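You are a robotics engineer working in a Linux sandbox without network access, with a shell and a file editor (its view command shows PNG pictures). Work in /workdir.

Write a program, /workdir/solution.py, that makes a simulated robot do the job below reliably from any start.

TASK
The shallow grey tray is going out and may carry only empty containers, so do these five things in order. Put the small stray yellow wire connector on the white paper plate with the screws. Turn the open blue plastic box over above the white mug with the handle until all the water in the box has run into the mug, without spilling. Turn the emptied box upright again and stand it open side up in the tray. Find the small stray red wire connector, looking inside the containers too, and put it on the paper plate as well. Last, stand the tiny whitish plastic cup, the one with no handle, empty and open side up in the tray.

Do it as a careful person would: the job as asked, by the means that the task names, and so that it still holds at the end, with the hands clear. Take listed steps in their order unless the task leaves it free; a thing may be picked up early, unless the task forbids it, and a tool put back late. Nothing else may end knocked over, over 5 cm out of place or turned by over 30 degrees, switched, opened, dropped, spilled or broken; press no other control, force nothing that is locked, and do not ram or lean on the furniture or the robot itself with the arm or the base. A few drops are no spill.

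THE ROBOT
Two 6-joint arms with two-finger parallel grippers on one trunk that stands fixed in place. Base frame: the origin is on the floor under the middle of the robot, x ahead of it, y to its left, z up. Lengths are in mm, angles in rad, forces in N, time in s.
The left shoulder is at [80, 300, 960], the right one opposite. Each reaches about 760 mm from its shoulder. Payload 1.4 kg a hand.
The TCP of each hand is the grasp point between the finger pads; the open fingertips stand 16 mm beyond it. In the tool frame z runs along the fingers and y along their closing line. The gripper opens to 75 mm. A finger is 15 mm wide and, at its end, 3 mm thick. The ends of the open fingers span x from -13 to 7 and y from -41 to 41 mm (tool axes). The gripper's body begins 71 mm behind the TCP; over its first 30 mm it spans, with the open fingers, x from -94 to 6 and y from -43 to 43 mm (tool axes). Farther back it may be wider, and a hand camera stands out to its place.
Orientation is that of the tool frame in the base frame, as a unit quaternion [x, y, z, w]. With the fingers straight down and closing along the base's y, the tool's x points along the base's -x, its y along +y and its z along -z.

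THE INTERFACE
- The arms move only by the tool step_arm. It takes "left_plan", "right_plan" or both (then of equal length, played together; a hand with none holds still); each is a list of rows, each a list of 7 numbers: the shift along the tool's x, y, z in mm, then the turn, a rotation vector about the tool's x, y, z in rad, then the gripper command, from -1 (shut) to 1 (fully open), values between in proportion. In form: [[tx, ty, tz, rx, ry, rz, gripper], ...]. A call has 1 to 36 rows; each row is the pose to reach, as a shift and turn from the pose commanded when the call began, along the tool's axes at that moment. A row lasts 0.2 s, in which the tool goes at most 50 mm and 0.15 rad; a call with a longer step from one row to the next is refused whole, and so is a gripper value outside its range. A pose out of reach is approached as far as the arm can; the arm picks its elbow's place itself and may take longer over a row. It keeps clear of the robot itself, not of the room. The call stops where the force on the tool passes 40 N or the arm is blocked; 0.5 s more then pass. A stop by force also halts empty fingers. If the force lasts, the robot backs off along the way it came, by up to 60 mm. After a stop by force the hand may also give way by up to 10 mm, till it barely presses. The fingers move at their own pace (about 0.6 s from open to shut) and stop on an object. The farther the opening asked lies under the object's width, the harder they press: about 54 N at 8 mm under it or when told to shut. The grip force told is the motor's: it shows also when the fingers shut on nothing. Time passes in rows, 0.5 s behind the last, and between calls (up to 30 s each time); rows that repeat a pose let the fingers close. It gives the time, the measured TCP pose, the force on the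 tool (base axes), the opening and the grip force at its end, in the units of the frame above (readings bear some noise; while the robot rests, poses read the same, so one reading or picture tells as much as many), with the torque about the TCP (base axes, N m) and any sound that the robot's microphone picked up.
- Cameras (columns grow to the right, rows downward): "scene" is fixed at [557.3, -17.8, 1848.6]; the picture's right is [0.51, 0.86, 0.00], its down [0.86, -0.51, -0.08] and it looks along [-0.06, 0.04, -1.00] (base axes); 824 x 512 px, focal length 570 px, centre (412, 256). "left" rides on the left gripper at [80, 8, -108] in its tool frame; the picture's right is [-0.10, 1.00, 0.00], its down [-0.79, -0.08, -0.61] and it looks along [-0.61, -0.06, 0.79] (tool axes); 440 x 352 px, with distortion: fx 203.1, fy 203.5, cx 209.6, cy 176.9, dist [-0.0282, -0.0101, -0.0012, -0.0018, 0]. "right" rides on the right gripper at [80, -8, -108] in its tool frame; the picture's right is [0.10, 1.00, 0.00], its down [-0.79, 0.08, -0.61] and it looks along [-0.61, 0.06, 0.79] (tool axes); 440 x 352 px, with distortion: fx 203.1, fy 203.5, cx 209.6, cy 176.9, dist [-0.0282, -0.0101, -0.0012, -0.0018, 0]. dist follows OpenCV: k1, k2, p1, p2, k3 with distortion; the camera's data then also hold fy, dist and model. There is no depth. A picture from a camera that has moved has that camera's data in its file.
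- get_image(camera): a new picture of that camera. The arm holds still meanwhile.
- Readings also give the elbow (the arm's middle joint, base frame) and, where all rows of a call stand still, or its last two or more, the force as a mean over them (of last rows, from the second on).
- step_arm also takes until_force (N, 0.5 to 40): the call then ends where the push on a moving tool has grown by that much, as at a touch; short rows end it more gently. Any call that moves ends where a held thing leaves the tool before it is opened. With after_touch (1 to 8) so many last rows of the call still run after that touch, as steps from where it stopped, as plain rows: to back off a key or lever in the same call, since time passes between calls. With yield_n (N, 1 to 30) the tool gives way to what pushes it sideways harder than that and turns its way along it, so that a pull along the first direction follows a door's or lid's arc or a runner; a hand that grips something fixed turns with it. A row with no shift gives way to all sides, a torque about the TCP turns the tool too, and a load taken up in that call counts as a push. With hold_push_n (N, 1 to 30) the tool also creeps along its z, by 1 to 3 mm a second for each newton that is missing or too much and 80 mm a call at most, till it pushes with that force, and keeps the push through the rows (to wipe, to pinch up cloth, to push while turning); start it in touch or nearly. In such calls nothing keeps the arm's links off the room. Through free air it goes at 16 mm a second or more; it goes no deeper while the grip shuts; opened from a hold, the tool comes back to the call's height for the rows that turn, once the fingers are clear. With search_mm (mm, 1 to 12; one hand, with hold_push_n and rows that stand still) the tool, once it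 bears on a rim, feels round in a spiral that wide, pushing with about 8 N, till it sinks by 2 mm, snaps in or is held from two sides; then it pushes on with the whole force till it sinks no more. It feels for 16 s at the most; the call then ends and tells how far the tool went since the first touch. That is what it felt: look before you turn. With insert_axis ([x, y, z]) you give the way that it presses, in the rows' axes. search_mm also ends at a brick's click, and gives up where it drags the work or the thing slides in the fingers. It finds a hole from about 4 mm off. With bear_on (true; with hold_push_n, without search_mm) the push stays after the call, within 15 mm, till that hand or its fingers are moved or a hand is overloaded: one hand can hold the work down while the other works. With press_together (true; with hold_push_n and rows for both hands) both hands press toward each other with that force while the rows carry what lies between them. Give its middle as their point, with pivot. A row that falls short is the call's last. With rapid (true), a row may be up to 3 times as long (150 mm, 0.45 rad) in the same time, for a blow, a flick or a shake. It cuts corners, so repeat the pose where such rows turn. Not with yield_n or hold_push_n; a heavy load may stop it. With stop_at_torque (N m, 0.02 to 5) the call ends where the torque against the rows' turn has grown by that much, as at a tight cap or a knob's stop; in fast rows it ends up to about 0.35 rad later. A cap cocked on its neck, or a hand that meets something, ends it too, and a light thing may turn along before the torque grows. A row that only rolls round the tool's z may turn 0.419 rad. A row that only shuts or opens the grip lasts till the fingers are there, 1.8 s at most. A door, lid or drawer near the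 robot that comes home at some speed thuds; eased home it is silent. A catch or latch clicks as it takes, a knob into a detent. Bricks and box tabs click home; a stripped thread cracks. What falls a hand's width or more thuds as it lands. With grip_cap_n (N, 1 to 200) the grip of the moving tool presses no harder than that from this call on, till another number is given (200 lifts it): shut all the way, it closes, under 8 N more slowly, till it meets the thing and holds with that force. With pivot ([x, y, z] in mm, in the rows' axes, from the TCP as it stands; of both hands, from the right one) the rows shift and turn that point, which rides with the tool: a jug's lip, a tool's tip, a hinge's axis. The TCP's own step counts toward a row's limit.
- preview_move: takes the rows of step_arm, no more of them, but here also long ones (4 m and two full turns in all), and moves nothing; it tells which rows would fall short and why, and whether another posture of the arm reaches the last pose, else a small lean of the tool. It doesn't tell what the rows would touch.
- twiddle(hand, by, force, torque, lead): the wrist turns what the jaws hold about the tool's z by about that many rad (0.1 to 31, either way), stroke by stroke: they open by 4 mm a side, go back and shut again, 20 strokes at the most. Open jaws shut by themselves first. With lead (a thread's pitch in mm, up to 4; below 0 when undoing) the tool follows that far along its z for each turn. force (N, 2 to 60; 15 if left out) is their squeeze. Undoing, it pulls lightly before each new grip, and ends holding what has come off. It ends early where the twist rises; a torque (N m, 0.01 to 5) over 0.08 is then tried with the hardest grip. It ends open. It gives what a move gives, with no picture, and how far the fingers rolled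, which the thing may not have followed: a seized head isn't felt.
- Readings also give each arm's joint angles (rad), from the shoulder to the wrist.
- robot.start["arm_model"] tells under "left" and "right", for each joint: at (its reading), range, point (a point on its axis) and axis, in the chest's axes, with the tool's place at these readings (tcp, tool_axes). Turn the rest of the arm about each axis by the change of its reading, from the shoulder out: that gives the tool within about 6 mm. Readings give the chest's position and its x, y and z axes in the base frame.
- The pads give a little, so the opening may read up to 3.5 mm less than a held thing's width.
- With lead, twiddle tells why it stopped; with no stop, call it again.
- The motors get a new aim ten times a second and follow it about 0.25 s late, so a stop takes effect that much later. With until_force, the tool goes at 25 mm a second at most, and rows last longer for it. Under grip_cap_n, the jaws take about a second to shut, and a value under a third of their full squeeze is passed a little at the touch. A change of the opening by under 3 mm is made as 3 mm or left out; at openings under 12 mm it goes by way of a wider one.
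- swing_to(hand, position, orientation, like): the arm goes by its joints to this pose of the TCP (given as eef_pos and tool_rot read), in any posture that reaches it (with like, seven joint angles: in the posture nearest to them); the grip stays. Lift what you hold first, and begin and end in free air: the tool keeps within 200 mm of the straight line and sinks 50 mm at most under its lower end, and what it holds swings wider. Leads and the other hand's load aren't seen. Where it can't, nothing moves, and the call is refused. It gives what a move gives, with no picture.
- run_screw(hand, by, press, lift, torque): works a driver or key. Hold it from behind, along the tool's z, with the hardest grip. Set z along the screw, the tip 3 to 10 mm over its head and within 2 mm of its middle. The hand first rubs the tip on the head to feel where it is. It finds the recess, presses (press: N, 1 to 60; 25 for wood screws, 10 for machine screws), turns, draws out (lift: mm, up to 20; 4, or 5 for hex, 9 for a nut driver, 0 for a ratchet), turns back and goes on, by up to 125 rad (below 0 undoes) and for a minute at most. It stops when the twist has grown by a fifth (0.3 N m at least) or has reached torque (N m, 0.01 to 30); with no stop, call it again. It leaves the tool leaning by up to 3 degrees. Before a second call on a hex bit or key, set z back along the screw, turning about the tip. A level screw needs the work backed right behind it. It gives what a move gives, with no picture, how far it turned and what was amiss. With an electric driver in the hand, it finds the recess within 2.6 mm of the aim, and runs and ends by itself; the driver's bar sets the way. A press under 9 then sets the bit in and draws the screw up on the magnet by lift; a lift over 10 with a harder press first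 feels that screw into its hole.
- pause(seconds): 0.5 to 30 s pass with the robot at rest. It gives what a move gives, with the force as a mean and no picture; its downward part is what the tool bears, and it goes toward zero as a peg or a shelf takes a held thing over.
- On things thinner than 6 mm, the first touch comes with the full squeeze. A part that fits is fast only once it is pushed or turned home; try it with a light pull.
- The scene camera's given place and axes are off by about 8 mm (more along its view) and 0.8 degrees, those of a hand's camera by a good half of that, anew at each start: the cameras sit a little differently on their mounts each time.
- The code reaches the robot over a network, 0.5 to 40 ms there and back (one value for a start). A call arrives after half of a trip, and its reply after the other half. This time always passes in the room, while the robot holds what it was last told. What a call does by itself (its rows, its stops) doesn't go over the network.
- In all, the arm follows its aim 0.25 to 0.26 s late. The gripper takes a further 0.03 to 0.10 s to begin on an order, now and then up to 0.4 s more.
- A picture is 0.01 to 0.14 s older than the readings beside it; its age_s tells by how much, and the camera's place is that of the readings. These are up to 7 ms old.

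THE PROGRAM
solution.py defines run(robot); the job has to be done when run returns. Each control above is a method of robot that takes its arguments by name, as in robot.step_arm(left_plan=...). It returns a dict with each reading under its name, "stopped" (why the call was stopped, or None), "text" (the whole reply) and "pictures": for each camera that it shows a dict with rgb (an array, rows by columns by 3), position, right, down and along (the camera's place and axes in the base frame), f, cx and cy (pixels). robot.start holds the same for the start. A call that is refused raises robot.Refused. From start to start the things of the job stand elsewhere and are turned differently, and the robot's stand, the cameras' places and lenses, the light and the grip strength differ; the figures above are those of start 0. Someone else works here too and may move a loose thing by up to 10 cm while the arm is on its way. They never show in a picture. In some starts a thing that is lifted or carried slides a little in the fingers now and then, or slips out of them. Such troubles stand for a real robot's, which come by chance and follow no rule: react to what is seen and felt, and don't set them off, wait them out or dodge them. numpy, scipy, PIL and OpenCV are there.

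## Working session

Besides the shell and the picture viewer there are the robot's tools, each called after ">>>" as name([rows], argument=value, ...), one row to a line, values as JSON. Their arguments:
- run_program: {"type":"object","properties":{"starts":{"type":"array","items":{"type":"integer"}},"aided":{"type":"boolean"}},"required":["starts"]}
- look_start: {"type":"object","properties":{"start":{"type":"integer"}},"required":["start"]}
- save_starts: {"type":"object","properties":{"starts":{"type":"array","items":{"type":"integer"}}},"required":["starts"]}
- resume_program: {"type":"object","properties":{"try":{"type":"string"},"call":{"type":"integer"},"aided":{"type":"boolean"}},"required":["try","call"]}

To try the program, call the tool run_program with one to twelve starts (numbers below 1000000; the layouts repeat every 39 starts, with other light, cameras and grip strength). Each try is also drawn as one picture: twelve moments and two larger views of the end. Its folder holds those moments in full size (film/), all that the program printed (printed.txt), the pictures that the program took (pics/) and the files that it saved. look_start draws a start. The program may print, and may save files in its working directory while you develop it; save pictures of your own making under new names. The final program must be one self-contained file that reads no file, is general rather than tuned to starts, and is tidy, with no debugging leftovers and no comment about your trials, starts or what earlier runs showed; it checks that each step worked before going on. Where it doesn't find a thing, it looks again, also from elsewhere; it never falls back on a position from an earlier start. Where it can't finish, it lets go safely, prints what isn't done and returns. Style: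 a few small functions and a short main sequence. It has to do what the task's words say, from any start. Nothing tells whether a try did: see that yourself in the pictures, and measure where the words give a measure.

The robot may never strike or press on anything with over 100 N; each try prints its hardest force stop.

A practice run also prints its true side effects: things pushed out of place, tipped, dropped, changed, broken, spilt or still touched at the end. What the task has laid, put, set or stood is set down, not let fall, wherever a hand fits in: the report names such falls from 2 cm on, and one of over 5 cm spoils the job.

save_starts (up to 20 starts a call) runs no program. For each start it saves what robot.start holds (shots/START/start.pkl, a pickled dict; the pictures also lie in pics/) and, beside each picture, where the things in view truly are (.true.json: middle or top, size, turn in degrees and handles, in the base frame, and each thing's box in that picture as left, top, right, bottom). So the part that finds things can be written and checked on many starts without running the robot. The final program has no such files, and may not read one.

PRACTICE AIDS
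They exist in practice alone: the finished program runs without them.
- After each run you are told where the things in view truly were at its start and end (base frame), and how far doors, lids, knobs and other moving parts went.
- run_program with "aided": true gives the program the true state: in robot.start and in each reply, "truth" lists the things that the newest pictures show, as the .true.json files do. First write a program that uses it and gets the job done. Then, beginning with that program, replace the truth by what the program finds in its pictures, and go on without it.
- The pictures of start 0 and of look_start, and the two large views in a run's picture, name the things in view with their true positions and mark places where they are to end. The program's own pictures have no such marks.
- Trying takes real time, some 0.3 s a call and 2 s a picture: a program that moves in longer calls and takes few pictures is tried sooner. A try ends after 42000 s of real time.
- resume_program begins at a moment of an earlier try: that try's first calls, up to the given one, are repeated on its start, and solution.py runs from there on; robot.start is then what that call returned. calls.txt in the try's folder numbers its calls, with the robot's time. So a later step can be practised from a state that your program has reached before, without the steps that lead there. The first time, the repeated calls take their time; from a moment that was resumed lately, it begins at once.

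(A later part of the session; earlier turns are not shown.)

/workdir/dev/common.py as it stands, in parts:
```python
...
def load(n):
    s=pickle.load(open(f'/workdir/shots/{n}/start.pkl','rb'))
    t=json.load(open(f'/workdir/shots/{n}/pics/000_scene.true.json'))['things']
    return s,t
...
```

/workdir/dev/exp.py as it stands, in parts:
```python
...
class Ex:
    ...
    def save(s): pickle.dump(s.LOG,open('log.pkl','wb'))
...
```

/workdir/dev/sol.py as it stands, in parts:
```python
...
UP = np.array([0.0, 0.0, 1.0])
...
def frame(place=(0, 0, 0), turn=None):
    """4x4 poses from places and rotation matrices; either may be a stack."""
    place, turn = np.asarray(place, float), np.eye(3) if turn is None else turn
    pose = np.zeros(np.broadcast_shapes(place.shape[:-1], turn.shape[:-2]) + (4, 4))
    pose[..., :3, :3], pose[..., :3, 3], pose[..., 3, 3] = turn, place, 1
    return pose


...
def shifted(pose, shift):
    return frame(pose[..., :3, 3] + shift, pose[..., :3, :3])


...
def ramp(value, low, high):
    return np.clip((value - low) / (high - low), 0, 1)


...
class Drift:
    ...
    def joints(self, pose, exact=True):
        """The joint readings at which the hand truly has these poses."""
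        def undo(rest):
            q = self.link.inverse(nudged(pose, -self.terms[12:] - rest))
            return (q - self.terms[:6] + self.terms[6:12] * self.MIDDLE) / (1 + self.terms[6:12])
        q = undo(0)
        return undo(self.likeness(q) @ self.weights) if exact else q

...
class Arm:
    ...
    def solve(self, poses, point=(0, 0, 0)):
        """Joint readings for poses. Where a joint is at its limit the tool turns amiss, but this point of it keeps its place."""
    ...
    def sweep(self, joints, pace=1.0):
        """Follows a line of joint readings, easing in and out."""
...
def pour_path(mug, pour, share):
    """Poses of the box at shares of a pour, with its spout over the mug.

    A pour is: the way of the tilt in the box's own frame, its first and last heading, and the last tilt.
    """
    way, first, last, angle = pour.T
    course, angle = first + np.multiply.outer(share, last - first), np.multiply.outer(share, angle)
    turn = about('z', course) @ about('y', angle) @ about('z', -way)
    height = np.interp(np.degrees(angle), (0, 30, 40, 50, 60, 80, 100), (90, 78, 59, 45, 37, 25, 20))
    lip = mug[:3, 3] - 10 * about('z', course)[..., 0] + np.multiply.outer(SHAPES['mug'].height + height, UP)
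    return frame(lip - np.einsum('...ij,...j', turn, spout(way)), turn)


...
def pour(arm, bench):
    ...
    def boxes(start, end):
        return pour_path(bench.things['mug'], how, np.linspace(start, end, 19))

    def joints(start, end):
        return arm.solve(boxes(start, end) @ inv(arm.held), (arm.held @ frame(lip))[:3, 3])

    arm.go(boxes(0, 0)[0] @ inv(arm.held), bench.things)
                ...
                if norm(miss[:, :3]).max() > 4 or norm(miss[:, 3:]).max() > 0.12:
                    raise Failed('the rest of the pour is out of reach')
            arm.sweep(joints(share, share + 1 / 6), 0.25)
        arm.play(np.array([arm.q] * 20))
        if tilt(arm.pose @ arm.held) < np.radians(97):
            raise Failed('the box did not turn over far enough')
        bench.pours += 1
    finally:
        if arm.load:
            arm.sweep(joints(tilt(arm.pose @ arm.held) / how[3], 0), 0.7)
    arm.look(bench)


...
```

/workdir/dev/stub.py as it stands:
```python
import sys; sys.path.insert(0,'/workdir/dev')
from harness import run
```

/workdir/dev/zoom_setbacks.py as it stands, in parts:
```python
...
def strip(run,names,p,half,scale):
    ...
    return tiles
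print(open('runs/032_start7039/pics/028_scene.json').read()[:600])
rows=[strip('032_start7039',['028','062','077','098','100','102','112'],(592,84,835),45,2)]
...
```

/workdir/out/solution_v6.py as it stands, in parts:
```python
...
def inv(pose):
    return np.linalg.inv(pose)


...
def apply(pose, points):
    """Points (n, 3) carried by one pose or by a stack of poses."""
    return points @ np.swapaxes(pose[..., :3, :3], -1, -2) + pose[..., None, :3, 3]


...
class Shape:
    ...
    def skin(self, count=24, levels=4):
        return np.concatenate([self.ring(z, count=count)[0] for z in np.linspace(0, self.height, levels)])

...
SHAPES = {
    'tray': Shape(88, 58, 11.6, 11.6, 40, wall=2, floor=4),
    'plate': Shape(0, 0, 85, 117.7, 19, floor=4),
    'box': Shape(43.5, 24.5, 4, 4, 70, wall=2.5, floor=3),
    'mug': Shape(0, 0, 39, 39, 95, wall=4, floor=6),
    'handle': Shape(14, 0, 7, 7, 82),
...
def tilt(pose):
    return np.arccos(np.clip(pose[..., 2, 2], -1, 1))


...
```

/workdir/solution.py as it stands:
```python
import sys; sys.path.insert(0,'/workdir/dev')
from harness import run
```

```bash
cd /workdir; cp out/solution_v6.py solution.py; cd dev; cat > pt.py <<'EOF'
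import sys,glob,pickle,numpy as np,sol as S
np.set_printoptions(precision=1,suppress=True,linewidth=200)
for run in sorted(glob.glob('/workdir/runs/%s*/log.pkl'%sys.argv[1])):
    L=pickle.load(open(run,'rb')); print(run.split('/')[-2])
    for k,kind,m in L:
        if k=='mark' and kind=='look' and m['load']=='box' and m['truth']:
            t={x['name']:x for x in m['truth']}; b=t.get('single outlet box')
            if not b: continue
            est=m['tool']@m['held']; c=S.apply(est,np.array([[0,0,35.]]))[0]; low=S.apply(est,S.SHAPES['box'].skin())[:,2].min()
            seat=m['held']
            print('  ',m['n'],'true-est',np.array(b['centre'])-c,'tilt %d/%.0f'%(b['tilt'],np.degrees(S.tilt(est))),'foot %d/%.0f'%(b['foot_top_z'][0],low),'held',S.inv(seat)[:3,3],'%.1f'%np.degrees(np.arcsin(S.inv(seat)[2,0])),'ev',round(m['ev']),'de',m['de'][:3])
EOF
python3 pt.py 036
```

```text
036_start7039
   59 true-est [ -9.6 -10.   -0.5] tilt 2/3 foot 802/802 held [-4.6  0.7 41.9] -49.8 ev 58 de [ 0.6 -0.3 -0.1]
   62 true-est [-6.8 -6.7  0.1] tilt 0/2 foot 863/862 held [-4.6  0.6 43. ] -52.1 ev 132 de [-2.4  0.1  0.7]
   64 true-est [-6.5 -7.3 -3.4] tilt 18/17 foot 858/863 held [-3.1  0.4 40.9] -48.2 ev 138 de [-0.1 -1.   0.7]
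   66 true-est [-7.3 -6.7 -4.1] tilt 39/38 foot 847/853 held [-2.5  0.8 40.5] -47.6 ev 200 de [-1.9  0.8 -1.3]
   68 true-est [-6.4 -6.5 -1.2] tilt 58/57 foot 839/843 held [-2.5  0.8 40.6] -47.8 ev 206 de [-3.2  0.6 -2. ]
   70 true-est [-6.1 -6.5 -1.3] tilt 78/76 foot 848/851 held [-2.3  0.5 40.6] -47.9 ev 164 de [-2.6 -0.4  0.1]
   72 true-est [-7.3 -7.   0. ] tilt 97/96 foot 869/873 held [-2.3  0.6 40.5] -47.7 ev 164 de [ 0.6 -1.  -0.2]
   76 true-est [-5.  -6.5 -0.1] tilt 4/6 foot 845/843 held [-4.5  0.4 42.9] -51.8 ev 135 de [ 0.   0.3 -0.2]
   79 true-est [-3.9 -4.6 -0.3] tilt 5/4 foot 806/808 held [-5.   0.6 49.5] -48.5 ev 57 de [ 0.3 -5.9 -1.4]
   82 true-est [-5.9 -5.  -0.2] tilt 1/1 foot 763/764 held [-5.   1.2 49.1] -47.9 ev 86 de [1.3 1.1 0.2]
036_start7051
   57 true-est [10.9 16.4 -0.8] tilt 1/1 foot 804/805 held [ 3.4 -0.8 39.8] -48.1 ev 127 de [-0.8 -0.4 -0.2]
   61 true-est [ 7.1 13.1 -1.2] tilt 1/1 foot 862/863 held [ 5.1 -0.4 40.7] -49.3 ev 151 de [-1.4  0.5  1.2]
   63 true-est [ 7.8 13.4 -1. ] tilt 19/18 foot 857/860 held [ 4.7 -0.5 40.3] -48.6 ev 148 de [-1.3 -2.   0.2]
   65 true-est [ 8.8 13.6 -1. ] tilt 39/37 foot 848/851 held [ 3.7 -0.3 39.4] -47.1 ev 152 de [-0.7 -1.2 -1. ]
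   67 true-est [ 7.4 12.8  0.6] tilt 59/57 foot 842/844 held [ 3.6 -0.5 39.6] -47.2 ev 159 de [-0.3 -0.  -1.1]
   69 true-est [ 6.4 12.1  1.9] tilt 78/77 foot 854/855 held [ 3.4 -0.7 39.7] -47.5 ev 127 de [ 1.   0.7 -1.1]
   71 true-est [ 7.3 13.6  2.8] tilt 97/96 foot 863/863 held [ 3.4 -0.4 39.9] -47.8 ev 126 de [-1.2 -0.4 -0.2]
   75 true-est [ 7.8 14.1 -0.8] tilt 2/2 foot 857/858 held [ 5.  -0.4 40.6] -49.1 ev 136 de [-0.  -0.1 -0.4]
   78 true-est [ 5.7 14.8 -0.9] tilt 1/2 foot 814/814 held [ 5.7 -0.9 41.8] -51.2 ev 60 de [ 4.3 -3.8  0. ]
   80 true-est [ 4.6 15.5 -0.2] tilt 2/0 foot 762/764 held [ 6.9 -1.3 41.7] -51.8 ev 71 de [ 1.2 -0.4 -0.3]
036_start7052
   55 true-est [ -1.9 -22.2  -2.2] tilt 1/1 foot 801/804 held [-17.5   0.2  41.4] -47.3 ev 131 de [-0.2 -0.1  0.3]
   58 true-est [ -3.  -21.   -3.5] tilt 2/1 foot 855/859 held [-17.7   0.1  41.3] -46.8 ev 118 de [-5.2 -2.5 -6.3]
   60 true-est [ -2.4 -21.7  -5.2] tilt 21/18 foot 849/857 held [-17.    0.2  41.1] -46.6 ev 123 de [-2.9 -2.9  0.3]
   62 true-est [ -2.1 -21.6  -4.9] tilt 41/37 foot 847/856 held [-16.4   0.3  40.5] -45.1 ev 160 de [-1.9 -2.4 -1. ]
   64 true-est [ -2.2 -22.8  -4.7] tilt 61/56 foot 835/842 held [-15.1   0.3  39.7] -43.6 ev 125 de [-2.9 -0.8 -0.6]
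   66 true-est [ -1.6 -24.3  -3.5] tilt 82/76 foot 848/851 held [-14.8   0.4  39.6] -43.6 ev 116 de [-3.3 -1.3 -0.4]
   68 true-est [ -3.  -22.7  -4. ] tilt 100/96 foot 874/883 held [-15.3   0.5  40.2] -44.7 ev 104 de [ 1.8 -1.4  3.4]
   72 true-est [ -1.9 -20.2  -4. ] tilt 6/2 foot 850/857 held [-17.4   0.1  41. ] -45.9 ev 133 de [-0.1 -0.1  0.2]
   75 true-est [ -1.9 -18.9  -1.4] tilt 4/4 foot 804/806 held [-18.9   0.7  42.4] -49.7 ev 90 de [-0.2 -0.8 -2.8]
   78 true-est [ -2.7 -21.5  -1. ] tilt 1/0 foot 762/763 held [-19.5   0.6  42.4] -50.1 ev 111 de [ 0.3  2.5 -0.6]
036_start7056
   59 true-est [ 3.2  7.3 -2.5] tilt 1/2 foot 806/808 held [17.1 -0.6 40.4] -47.5 ev 169 de [-0.5 -0.4 -0.4]
   62 true-est [ 2.9  6.2 -2.6] tilt 3/1 foot 863/867 held [17.5 -0.4 40.7] -48.4 ev 145 de [3.7 3.5 4.6]
   64 true-est [ 2.7  7.4 -2.3] tilt 21/19 foot 850/854 held [17.3 -0.3 40.6] -48.6 ev 161 de [-0.  -0.3 -0.3]
   66 true-est [ 3.4  8.5 -1.6] tilt 39/38 foot 846/850 held [17.3 -0.3 40.6] -48.2 ev 163 de [-0.  -0.1  0.3]
   68 true-est [ 3.7  9.6 -1.1] tilt 58/57 foot 841/844 held [17.1 -0.4 40.7] -48.4 ev 163 de [-0.3 -0.3 -0.4]
   70 true-est [4.  8.7 1.6] tilt 78/77 foot 852/852 held [17.7 -0.9 40.7] -48.5 ev 155 de [-0.1  0.7 -0.4]
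   72 true-est [3.2 8.7 2.4] tilt 97/95 foot 866/866 held [17.9 -1.  40.4] -47.7 ev 157 de [ 1.7  0.1 -0.1]
   76 true-est [ 3.   5.4 -2.4] tilt 3/1 foot 856/861 held [17.2 -0.5 40.4] -47.7 ev 125 de [-0.6 -1.9 -0.1]
   80 true-est [ 1.5  9.  -1.4] tilt 3/3 foot 812/814 held [19.  -0.5 41.6] -50.1 ev 58 de [ 2.  -3.4 -0.6]
   83 true-est [-0.   8.6 -1.2] tilt 1/0 foot 760/762 held [19.5 -0.8 41.5] -50.5 ev 72 de [ 0.4  1.1 -0.5]
036_start7058
   61 true-est [-9.8 10.8 -0.3] tilt 1/1 foot 800/802 held [ 1.9 -0.3 43.2] -48.5 ev 156 de [ 0.3 -0.6 -0.5]
   64 true-est [-9.2  6.8  0.5] tilt 3/5 foot 862/859 held [ 4.8 -0.3 45.6] -52.5 ev 89 de [0.4 0.6 1. ]
   66 true-est [-8.4  6.9 -0.1] tilt 18/17 foot 859/861 held [ 3.1 -0.1 43.7] -48.9 ev 119 de [-0.2 -1.7 -0.9]
   68 true-est [-8.5  8.7 -0.5] tilt 40/38 foot 851/854 held [ 2.2 -0.4 42.9] -47.8 ev 145 de [ 0.7 -1.   1.7]
   70 true-est [-8.1  8.   0.2] tilt 59/57 foot 842/844 held [ 1.8 -0.2 42.9] -47.5 ev 126 de [-0.2 -0.3  0.8]
   72 true-est [-9.3  7.7  1.6] tilt 79/78 foot 856/856 held [ 2.  -0.2 43.3] -48.5 ev 101 de [1.6 0.8 0.1]
   74 true-est [-10.8   8.6   3.8] tilt 96/95 foot 862/861 held [ 3.2 -0.2 43.8] -45.7 ev 102 de [ 2.1  0.1 -0.7]
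   78 true-est [-8.7  9.   0.1] tilt 3/4 foot 855/855 held [ 5.7 -0.3 45.5] -48.3 ev 76 de [ 0.7  0.3 -0.4]
   81 true-est [-8.  10.3  0.8] tilt 3/2 foot 807/808 held [ 6.1 -0.4 51.1] -47.3 ev 58 de [-0.6 -5.   0.5]
   84 true-est [-11.6   9.2  -0.2] tilt 1/1 foot 763/763 held [ 5.7 -1.  50.6] -46.5 ev 77 de [ 2.5  0.1 -0.4]
036_start7059
   58 true-est [10.8  2.3 -1.7] tilt 2/1 foot 802/804 held [-3.5 -0.2 39.3] -47.8 ev 117 de [ 0.1 -0.5 -0.5]
   61 true-est [12.3  4.6 -2.3] tilt 2/1 foot 865/868 held [-3.3 -0.2 39.6] -48.1 ev 102 de [-1.1  0.2 -1.4]
   63 true-est [11.4  4.7 -1.7] tilt 19/18 foot 847/851 held [-3.2  0.  39.5] -47.8 ev 116 de [-0.8 -2.2 -0.1]
   65 true-est [10.6  4.4 -1.9] tilt 39/38 foot 852/856 held [-3.1  0.2 39.4] -47.7 ev 141 de [1.  1.4 1.2]
   67 true-est [10.5  2.8 -0.4] tilt 58/57 foot 840/844 held [-2.9  0.4 39.4] -47.6 ev 93 de [ 0.6  0.6 -0.3]
   69 true-est [10.7  3.5  0.7] tilt 77/77 foot 852/855 held [-3.2  0.5 39.7] -48.1 ev 74 de [ 0.4  1.3 -0.1]
   71 true-est [11.1  3.5 -0.4] tilt 96/95 foot 863/867 held [-3.   0.5 39.6] -47.9 ev 91 de [-0.6  0.5  1.2]
   75 true-est [13.2  3.8 -2.6] tilt 3/1 foot 853/857 held [-3.3 -0.3 39.7] -48.2 ev 102 de [-0.4  0.2  0.3]
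   78 true-est [9.  3.  0.2] tilt 2/4 foot 812/812 held [-5.5  0.8 41.6] -51.5 ev 76 de [ 3.4 -3.  -0.3]
   81 true-est [ 8.1  2.4 -0.6] tilt 2/1 foot 762/763 held [-6.4  1.2 41.1] -50.9 ev 79 de [-0.  -0.4 -0.7]
036_start7060
   54 true-est [-2.8 -5.3  1.6] tilt 1/2 foot 803/801 held [-46.6   2.7  62.5] -25.5 ev 200 de [-0.3 -0.5 -0.7]
   57 true-est [ 0.7 -2.2  3.1] tilt 1/0 foot 817/815 held [-46.4   2.1  61.6] -25.0 ev 141 de [ 2.9 -0.6 -1.2]
   60 true-est [-0.7 -0.8  3.8] tilt 1/1 foot 760/757 held [-46.4   1.3  61. ] -25.0 ev 127 de [ 1.3 -0.9 -1. ]
   75 true-est [-2.3 -5.3 -2.7] tilt 2/2 foot 800/802 held [16.5  0.1 42.6] -47.2 ev 197 de [ 0.1 -0.4 -0.3]
   78 true-est [-2.4 -5.2 -1.8] tilt 3/1 foot 861/864 held [17.7  0.7 43.4] -47.9 ev 130 de [-0.7  0.2 -0.7]
   80 true-est [-3.9 -5.4 -1.9] tilt 20/18 foot 856/859 held [17.8  0.3 43.3] -47.6 ev 149 de [-0.5 -3.3  0.6]
   82 true-est [-3.  -6.  -0.9] tilt 39/37 foot 848/852 held [17.2  0.1 42.9] -46.6 ev 209 de [-0.2 -0.3 -0.5]
   84 true-est [-3.1 -6.9 -0.6] tilt 60/57 foot 841/844 held [16.3  0.  42.5] -46.0 ev 186 de [-0.6 -1.1 -0.1]
   86 true-est [-2.2 -6.2  0. ] tilt 79/77 foot 853/854 held [16.1 -0.1 42.6] -46.2 ev 143 de [-1.2 -0.9  0. ]
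   88 true-est [-2.4 -6.4 -0.1] tilt 99/95 foot 859/863 held [16.  -0.2 42.4] -46.1 ev 142 de [ 0.4 -1.6  1.5]
   92 true-est [-1.9 -5.6 -3.1] tilt 4/2 foot 856/861 held [17.6  0.5 43.2] -47.2 ev 129 de [-0.6  0.5 -0. ]
   95 true-est [-2.4 -5.1 -1. ] tilt 2/2 foot 814/815 held [19.3 -0.5 44.2] -49.9 ev 112 de [ 2.  -2.3  0.2]
   98 true-est [-3.1 -5.5 -0.3] tilt 0/1 foot 760/760 held [20.8 -0.6 44.2] -50.7 ev 113 de [ 0.5  0.8 -1.3]
036_start7061
   58 true-est [  6.6 -18.9   0.5] tilt 2/2 foot 799/798 held [-47.3  -1.5  63.6] -26.0 ev 191 de [ 0.4  0.5 -1.3]
   62 true-est [ 14.1 -14.    0.4] tilt 0/1 foot 815/814 held [-46.3  -2.6  62.6] -25.1 ev 63 de [0. 0. 0.]
   65 true-est [ 2.  -7.3  0.7] tilt 1/2 foot 760/758 held [-46.4  -2.8  62.5] -25.2 ev 91 de [13.2 -7.4  0.1]
   83 true-est [  7.9 -17.7  -2.3] tilt 2/0 foot 801/805 held [-2.2  0.2 41. ] -48.1 ev 131 de [-0.4  0.8 -0.1]
   86 true-est [  9.  -15.   -4.4] tilt 2/1 foot 859/865 held [-2.4 -0.1 40.6] -47.3 ev 168 de [-2.8  0.2 -1.6]
   88 true-est [  8.  -16.6  -4.3] tilt 20/19 foot 853/859 held [-2.3  0.3 40.6] -47.4 ev 157 de [-0.6 -1.  -1.2]
   90 true-est [  7.7 -17.4  -2.6] tilt 39/38 foot 844/850 held [-2.2  0.4 40.8] -47.5 ev 196 de [-0.9  1.2  0.2]
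   92 true-est [  8.6 -17.6  -3.8] tilt 58/57 foot 836/843 held [-2.   0.6 40.8] -47.5 ev 197 de [-1.  -0.6  0.9]
   94 true-est [  9.4 -16.7  -2.9] tilt 75/74 foot 851/856 held [-4.3  0.1 43.7] -44.2 ev 166 de [-0.3 -0.3  0.4]
   96 true-est [  9.5 -16.6  -1.7] tilt 97/96 foot 861/866 held [-4.3  0.3 43.6] -44.2 ev 134 de [-0.7 -0.9  0.8]
   100 true-est [  8.5 -15.   -1.2] tilt 0/1 foot 854/855 held [-7.4  0.2 45.8] -44.6 ev 169 de [-0.3  0.5  0. ]
   103 true-est [  8.5 -16.4  -1. ] tilt 2/0 foot 814/816 held [-8.1  0.5 46.4] -45.3 ev 91 de [ 0.9 -0.6 -0.1]
   105 true-est [  7.  -15.9  -0.6] tilt 2/0 foot 763/765 held [-8.5  0.8 46.2] -45.0 ev 106 de [ 0.8 -0.1 -0.2]
036_start7062
   52 true-est [-6.3 -8.3 -2.5] tilt 3/0 foot 796/801 held [16.7 -0.6 46.9] -49.5 ev 164 de [ 0.4  0.1 -0.1]
   55 true-est [ -6.4 -10.   -4.6] tilt 7/3 foot 848/855 held [17.3 -0.3 51.5] -52.0 ev 66 de [-0.7  0.9  0.6]
   57 true-est [-8.8 -9.4 -5.9] tilt 23/22 foot 845/853 held [18.2 -0.1 55.5] -54.9 ev 91 de [3.2 0.7 1.3]
   59 true-est [-6.4 -7.  -3.5] tilt 40/38 foot 845/851 held [18.4 -0.2 55.6] -54.8 ev 104 de [-1.6 -1.1 -0.6]
   61 true-est [-5.6 -6.7 -2.6] tilt 59/57 foot 840/845 held [18.1 -0.2 55.6] -54.5 ev 162 de [ 0.  -0.2  0.5]
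   63 true-est [-6.1 -6.9 -1.7] tilt 79/77 foot 850/853 held [18.6 -0.6 55.7] -54.8 ev 176 de [-0.1  0.4  0.3]
   65 true-est [-5.7 -5.2 -0.2] tilt 98/95 foot 863/867 held [18.7 -0.6 55.2] -53.6 ev 165 de [-0.3 -0.1  1.2]
   69 true-est [-7.6 -8.7 -3.4] tilt 6/4 foot 843/848 held [19.5 -0.3 62.3] -56.5 ev 68 de [ 0.9 -2.4 -0. ]
   73 true-est [-7.4 -9.4 -0.8] tilt 4/5 foot 806/807 held [23.7 -0.9 67.2] -61.9 ev 52 de [ 1.  -1.9 -1.2]
   76 true-est [ -9.8 -10.5  -0.5] tilt 2/1 foot 758/759 held [25.2 -1.2 69.8] -64.1 ev 55 de [ 1.2  2.4 -1.3]
036_start7063
   57 true-est [ 7.6 15.   1.7] tilt 1/4 foot 805/802 held [-3.9 -0.2 44.7] -53.2 ev 84 de [ 0.5 -0.1 -0.3]
   60 true-est [ 7.5 12.8  1.1] tilt 2/1 foot 863/863 held [-4.9 -0.1 44.9] -52.7 ev 159 de [ 1.  -0.8 -0.6]
   62 true-est [ 8.2 13.7  0.2] tilt 17/16 foot 860/861 held [-3.  -0.3 42.9] -49.5 ev 172 de [ 0.  -1.9 -0.2]
   64 true-est [ 9.7 13.6 -0.5] tilt 39/37 foot 851/855 held [-1.7 -0.2 41.4] -47.1 ev 173 de [-0.1  0.2  0.9]
   66 true-est [ 9.4 14.1  0.3] tilt 60/57 foot 843/845 held [-1.1 -0.6 41.4] -46.8 ev 141 de [0.9 0.3 0.2]
   68 true-est [ 8.2 13.5  1.9] tilt 79/77 foot 853/852 held [-1.1 -0.2 41.6] -47.5 ev 99 de [ 0.7  0.7 -0.3]
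   70 true-est [ 8.1 15.8  2. ] tilt 98/96 foot 863/864 held [-1.1 -0.  41.8] -48.0 ev 118 de [-0.1 -0.7  0.6]
   74 true-est [ 7.3 13.5  1. ] tilt 3/5 foot 859/856 held [-4.6 -0.1 44.6] -52.4 ev 161 de [-0.1 -0.1  0.1]
   78 true-est [12.9 18.2 -0.6] tilt 1/2 foot 818/818 held [-1.   0.2 43.1] -49.9 ev 100 de [ 3.6 -0.1 -1.9]
   81 true-est [11.2 17.2 -0.9] tilt 2/1 foot 762/763 held [ 0.  -0.5 43.2] -49.7 ev 118 de [ 1.2  0.6 -0.3]
036_start7064
   54 true-est [ -0.2 -16.7  -2.2] tilt 2/1 foot 804/806 held [ 1.6 -0.7 40.4] -48.2 ev 217 de [-0.4 -0.  -0.3]
   58 true-est [ -2.4 -15.6  -0.9] tilt 3/4 foot 853/852 held [ 4.1 -0.4 42.2] -51.2 ev 169 de [-1.2 -0.3 -1.6]
   60 true-est [ -1.3 -16.4  -2.6] tilt 18/18 foot 858/862 held [ 3.  -0.  40.9] -49.0 ev 153 de [-1.5 -2.8  1.2]
   62 true-est [ -1.1 -16.2  -2.4] tilt 39/37 foot 852/857 held [ 2.  -0.4 40.1] -47.7 ev 157 de [ 0.8 -1.   0.3]
   64 true-est [ -0.7 -16.7  -1.5] tilt 59/57 foot 840/844 held [ 1.8 -0.2 40. ] -47.3 ev 119 de [ 0.  -2.   0.5]
   66 true-est [ -1.7 -17.4  -0.5] tilt 79/77 foot 850/853 held [ 1.5 -0.2 40. ] -47.4 ev 75 de [ 1.  -0.9  0.6]
   68 true-est [ -1.  -17.5   1.8] tilt 98/96 foot 862/863 held [ 1.5 -0.2 40.2] -47.9 ev 87 de [-0.8 -1.  -0.8]
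   72 true-est [ -1.4 -15.7  -1. ] tilt 3/4 foot 854/853 held [ 4.1 -0.3 42.3] -51.4 ev 159 de [-0.2  0.7  0. ]
   75 true-est [ -2.4 -17.1   0.4] tilt 2/1 foot 812/813 held [ 4.2 -0.8 42.7] -51.8 ev 76 de [ 3.2 -0.9 -1.3]
   78 true-est [ -3.7 -17.    0.7] tilt 2/1 foot 764/765 held [ 4.9 -0.8 42.8] -52.6 ev 95 de [ 0.7 -1.2  0.6]
036_start7065
   55 true-est [ -6.  -23.4  -2.5] tilt 1/2 foot 804/805 held [ 1.5 -0.4 38.4] -47.8 ev 160 de [-0.  -0.3 -0.2]
   59 true-est [ -9.8 -23.1   0.8] tilt 3/4 foot 855/853 held [ 4.5 -0.  40.6] -51.2 ev 142 de [-1.4  0.6 -3.6]
   61 true-est [ -9.3 -24.4  -0.5] tilt 19/18 foot 858/861 held [ 3.2  0.  39. ] -48.5 ev 155 de [-0.6 -1.4  0.4]
   63 true-est [ -7.2 -22.4  -0.5] tilt 40/37 foot 853/857 held [ 2.1 -0.3 37.9] -46.7 ev 191 de [-0.9 -2.3  0.1]
   65 true-est [ -7.6 -21.8  -0.6] tilt 60/57 foot 841/844 held [ 2.1 -0.6 38.1] -46.7 ev 132 de [ 0.6 -1.9  1.1]
   67 true-est [ -8.6 -22.7   2.1] tilt 79/77 foot 852/851 held [ 1.7 -0.1 38. ] -46.7 ev 123 de [ 0.5 -0.7 -1.2]
   69 true-est [ -8.3 -22.3   2.5] tilt 98/96 foot 866/867 held [ 1.6 -0.1 38.1] -47.1 ev 109 de [-0.8 -1.5  1.1]
   73 true-est [ -8.4 -21.4  -0.2] tilt 4/5 foot 853/852 held [ 4.4 -0.  40.7] -51.4 ev 137 de [-0.8  0.3 -0.3]
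   76 true-est [ -7.1 -18.5  -0.7] tilt 2/1 foot 811/813 held [ 4.1 -0.6 41. ] -51.5 ev 60 de [ 0.8 -1.4 -1.5]
   78 true-est [ -9.4 -18.8  -0.3] tilt 2/0 foot 763/765 held [ 4.8 -1.  40.5] -51.2 ev 76 de [0.8 0.2 0. ]
```

```bash
cd /workdir; grep -n -A6 "^def shifted\|^def ramp" src/10_base.py; cat runs/036_start7065/trace.txt | cut -c1-190 | grep -v "look\|gauge"; python3 - <<'EOF'
import pickle
L=pickle.load(open('/workdir/runs/036_start7065/log.pkl','rb')); n=0; last=None
for k,kw,r in L:
    if k in('mark',): continue
    if k!='start': n+=1
    for x in r.get('truth',[]):
        if x['name']=='fixings tray' and x['centre']!=last: last=x['centre']; print(n,k,kw if k=='get_image' else '',last)
EOF
cd dev; cat > t.py <<'EOF'
import json, numpy as np
from PIL import Image, ImageDraw
exec(open('zoom_setbacks.py').read().split("print(open")[0].replace("runs/","/workdir/runs/"))
rows=[strip('032_start7044',['028','108','128','130','134','136'],(334,-126,765),35,3),strip('032_start7045',['028','031','034','037','107','128'],(264,-196,765),35,3)]
out=Image.new('RGB',(1260,420+352))
for j,r in enumerate(rows):
    for i,t in enumerate(r): out.paste(t,(210*i,210*j))
out.paste(Image.open('/workdir/runs/032_start7044/pics/131_right.png'),(0,420))
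out.save('/workdir/out/zoom_cups.png')
EOF
python3 t.py
```

```text
78:def shifted(pose, shift):
79-    return frame(pose[..., :3, 3] + shift, pose[..., :3, :3])
80-
81-
82-def between(start, goal, share):
83-    """Poses on the straight way from start to goal."""
84-    return nudged(start, np.multiply.outer(share, gap(start, goal)))
22 39 SURVEY pla 1.12/0.63, tra 1.01/0.57, box 1.01/0.55, mug 1.12/0.57, cup 1.43/0.40, can 0.40/-, yel 0.77/-, red 0.60/- blue 0.00
22 39 PICK yellow right 1.6 (30 -36 0) open 25
24 50  watch box 1.01, can 0.96, cup -, mug 0.99, pla 1.01, tra 1.07
25 50   check yellow 0.93 (0.7 -0.7) 0.0 
28 55  slide (0.9 -0.2 -0.5) F (5 4 -2)
29 55   check yellow 0.87 (1.4 0.0) 0.0 
31 59  slide (-0.2 1.0 -0.1) F (0 1 2)
32 61  fingers (0, 15) 12.8 12.7
33 63  slide (0.5 -0.7 -4.8) F (0 0 -3)
36 67  watch box 1.00, can 0.99, cup 1.03, mug 1.00, pla 0.98, tra 0.99
37 67   check plate 0.37 (0.5 -0.3) 0.0 
39 71  slide (2.1 0.9 1.5) F (3 1 0)
40 71   check plate 0.48 (-0.0 -0.4) 0.0 
41 73  slide (0.3 0.1 1.9) F (0 1 2)
42 75  fingers (25,) 25.0 0.3
43 77  slide (-2.0 -0.8 -7.2) F (5 1 -3)
45 82 SURVEY pla 1.13/0.62, tra 1.01/0.57, box 1.01/0.55, mug 1.11/0.57, cup 1.44/0.40, can 0.40/-, yel 0.73/-, red 0.61/- blue 0.00
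45 82 PICK box left 2.1 (180 -50 0) open 75.0
47 91  watch box 1.01, can 1.00, cup 1.03, mug 0.97, pla 1.00, tra 1.00
48 91   check box 0.48 (0.5 -0.1) 1.2 
49 93  slide (-0.7 -0.6 -1.0) F (-0 2 2)
50 93   check box 0.52 (0.1 -0.0) -0.2 
52 97  slide (-0.4 0.5 -0.5) F (-1 0 2)
53 98  fingers (0, 200) 56.4 55.8
54 100  slide (-4.0 -1.6 -6.3) F (1 1 -4)
58 110  watch can 1.01, cup 1.02, mug -, pla 0.99, tra 1.05
59 110   check mug 0.38 (0.5 1.8) 0.0 
61 115   check mug 0.42 (-2.0 -1.3) 0.0 
75 154  watch can 1.01, cup 1.00, mug 0.93, pla 1.00, tra 1.01
76 154   check tray 0.38 (-0.1 0.1) 0.1 
77 157  slide (-0.3 -0.5 -0.3) F (-0 1 1)
78 157   check tray 0.47 (-0.7 -0.6) -0.6 
79 159  slide (0.1 -0.3 1.8) F (0 -0 1)
80 161  fingers (75.0,) 75.0 0.1
81 163  slide (-0.6 2.6 -1.5) F (1 1 -2)
83 168 SURVEY pla 1.12/0.62, tra 0.81/0.55, box 0.91/0.46 MOVED 4, mug 1.12/0.57, cup 1.41/0.40, can 0.40/-, yel 0.74/-, red 0.62/- blue 0.83
83 168 PICK red right 2.5 (105 -36 0) open 25
85 178  watch box 0.99, can 0.99, cup -, mug 1.00, pla 1.00, tra 1.00
86 178   check red 0.88 (0.4 0.2) 0.0 
87 181  slide (0.9 0.1 -0.2) F (0 -0 2)
88 181   check red 0.90 (0.0 0.0) 0.0 
89 184  slide (0.9 1.0 0.4) F (-0 1 3)
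90 186  fingers (0, 15) 12.4 12.4
91 188  slide (-0.7 -1.0 0.6) F (1 -0 -3)
94 194  watch box 1.00, can 0.94, cup 0.94, mug 1.00, pla 0.93, tra 0.99
95 194   check plate 0.31 (0.5 0.3) 0.0 
97 198  slide (0.3 0.1 0.7) F (-2 -1 1)
98 198   check plate 0.43 (-0.4 -0.4) 0.0 
99 200  slide (0.0 -0.1 0.4) F (-6 -1 2)
100 202  fingers (25,) 25.4 0.0
101 205  slide (-1.8 0.1 -9.8) F (3 1 -1)
103 210 SURVEY pla 1.12/0.62, tra 0.81/0.55, box 0.91/0.46, mug 1.12/0.57, cup 0.56/0.40, can 0.40/-, yel 0.74/-, red 0.72/- blue 0.84
103 210 PICK cup right 1.6 (135 0 -11) open 69
105 221  watch box 1.00, can 0.88, cup -, mug 1.01, pla 1.00, tra 1.01
106 221   check cup 0.51 (0.6 -0.4) 0.0 
107 224  slide (-1.0 -0.3 -0.2) F (1 0 2)
108 224   check cup 0.48 (-0.1 -0.0) 0.0 
109 226  slide (-0.1 -0.8 -1.2) F (0 0 2)
110 228  fingers (0, 5) 51.6 5.7
111 230  slide (-0.4 -0.9 2.2) F (0 0 -2)
114 235  watch box 1.06, can 0.96, mug 0.98, pla 1.00, tra 1.03
115 235   check tray 0.41 (-1.6 1.4) 0.4 
116 238  slide (0.8 0.6 0.4) F (0 1 2)
117 238   check tray 0.46 (-0.1 -0.0) 0.0 
118 240  slide (0.3 0.4 -0.3) F (3 2 3)
119 242  fingers (69,) 68.8 0.1
120 244  slide (-0.8 -0.6 -0.5) F (5 3 -1)
122 252 SURVEY pla 1.12/0.62, tra 0.82/0.53, box 0.93/0.49, mug 1.12/0.57, cup 0.56/0.53 MOVED 3, can 0.40/-, yel 0.74/-, red 0.72/- blue 0.80
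122 252 The job is done.
122 252 real 1440
0 start  [460.0, 78.0, 767.0]
119 step_arm  [459.0, 77.0, 767.0]
120 step_arm  [458.0, 76.0, 767.0]
```

View /workdir/out/zoom_cups.png

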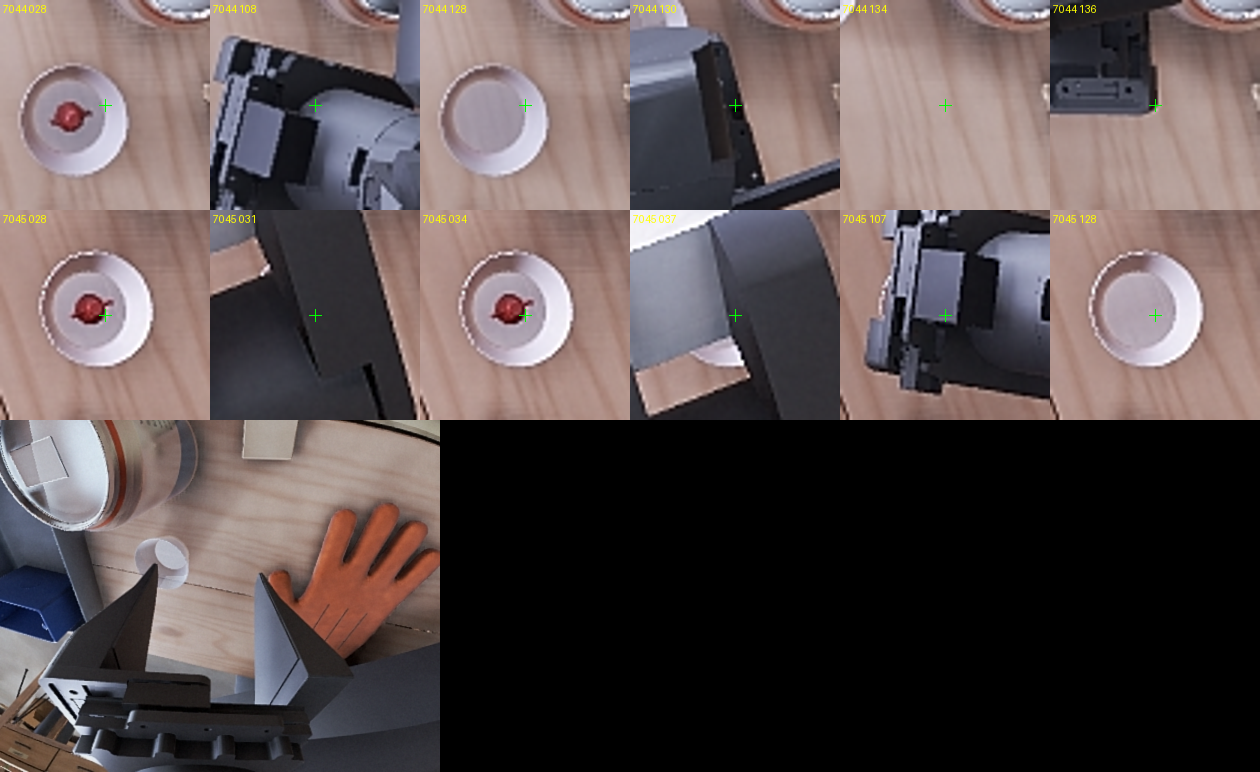

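```bash
cd /workdir; python3 - <<'EOF'
import re
def sub(f,a,b):
    s=open(f).read(); assert s.count(a)==1,(f,a,s.count(a)); open(f,'w').write(s.replace(a,b))
sub('src/50_plan.py','(90, 78, 59, 45, 37, 25, 20)','(100, 85, 61, 46, 37, 25, 20)')
sub('src/60_steps.py','''    def joints(start, end):
        return arm.solve(boxes(start, end) @ inv(arm.held), (arm.held @ frame(lip))[:3, 3])
''','''    def joints(start, end, rise=0):
        raised = shifted(boxes(start, end), np.outer(rise * ramp(np.arange(19), 0, 8), UP))
        return arm.solve(raised @ inv(arm.held), (arm.held @ frame(lip))[:3, 3])
''')
sub('src/60_steps.py','''        if arm.load:
            arm.sweep(joints(tilt(arm.pose @ arm.held) / how[3], 0), 0.7)
''','''        if arm.load:                                                # back higher up, as the arm sags on a long sweep
            arm.sweep(joints(tilt(arm.pose @ arm.held) / how[3], 0, rise=25), 0.7)
''')
EOF
grep -n -A4 "^def ramp" src/*.py; cd dev; python3 build.py; cp stub.py ../solution.py; diff sol.py ../out/solution_v6.py
```

```text
src/27_find.py:14:def ramp(value, low, high):
src/27_find.py-15-    return np.clip((value - low) / (high - low), 0, 1)
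src/27_find.py-16-
src/27_find.py-17-
src/27_find.py-18-def tints(rgb, white):
1184c1184
<     height = np.interp(np.degrees(angle), (0, 30, 40, 50, 60, 80, 100), (100, 85, 61, 46, 37, 25, 20))
---
>     height = np.interp(np.degrees(angle), (0, 30, 40, 50, 60, 80, 100), (90, 78, 59, 45, 37, 25, 20))
1280,1282c1280,1281
<     def joints(start, end, rise=0):
<         raised = shifted(boxes(start, end), np.outer(rise * ramp(np.arange(19), 0, 8), UP))
<         return arm.solve(raised @ inv(arm.held), (arm.held @ frame(lip))[:3, 3])
---
>     def joints(start, end):
>         return arm.solve(boxes(start, end) @ inv(arm.held), (arm.held @ frame(lip))[:3, 3])
1300,1301c1299,1300
<         if arm.load:                                                # back higher up, as the arm sags on a long sweep
<             arm.sweep(joints(tilt(arm.pose @ arm.held) / how[3], 0, rise=25), 0.7)
---
>         if arm.load:
>             arm.sweep(joints(tilt(arm.pose @ arm.held) / how[3], 0), 0.7)
```

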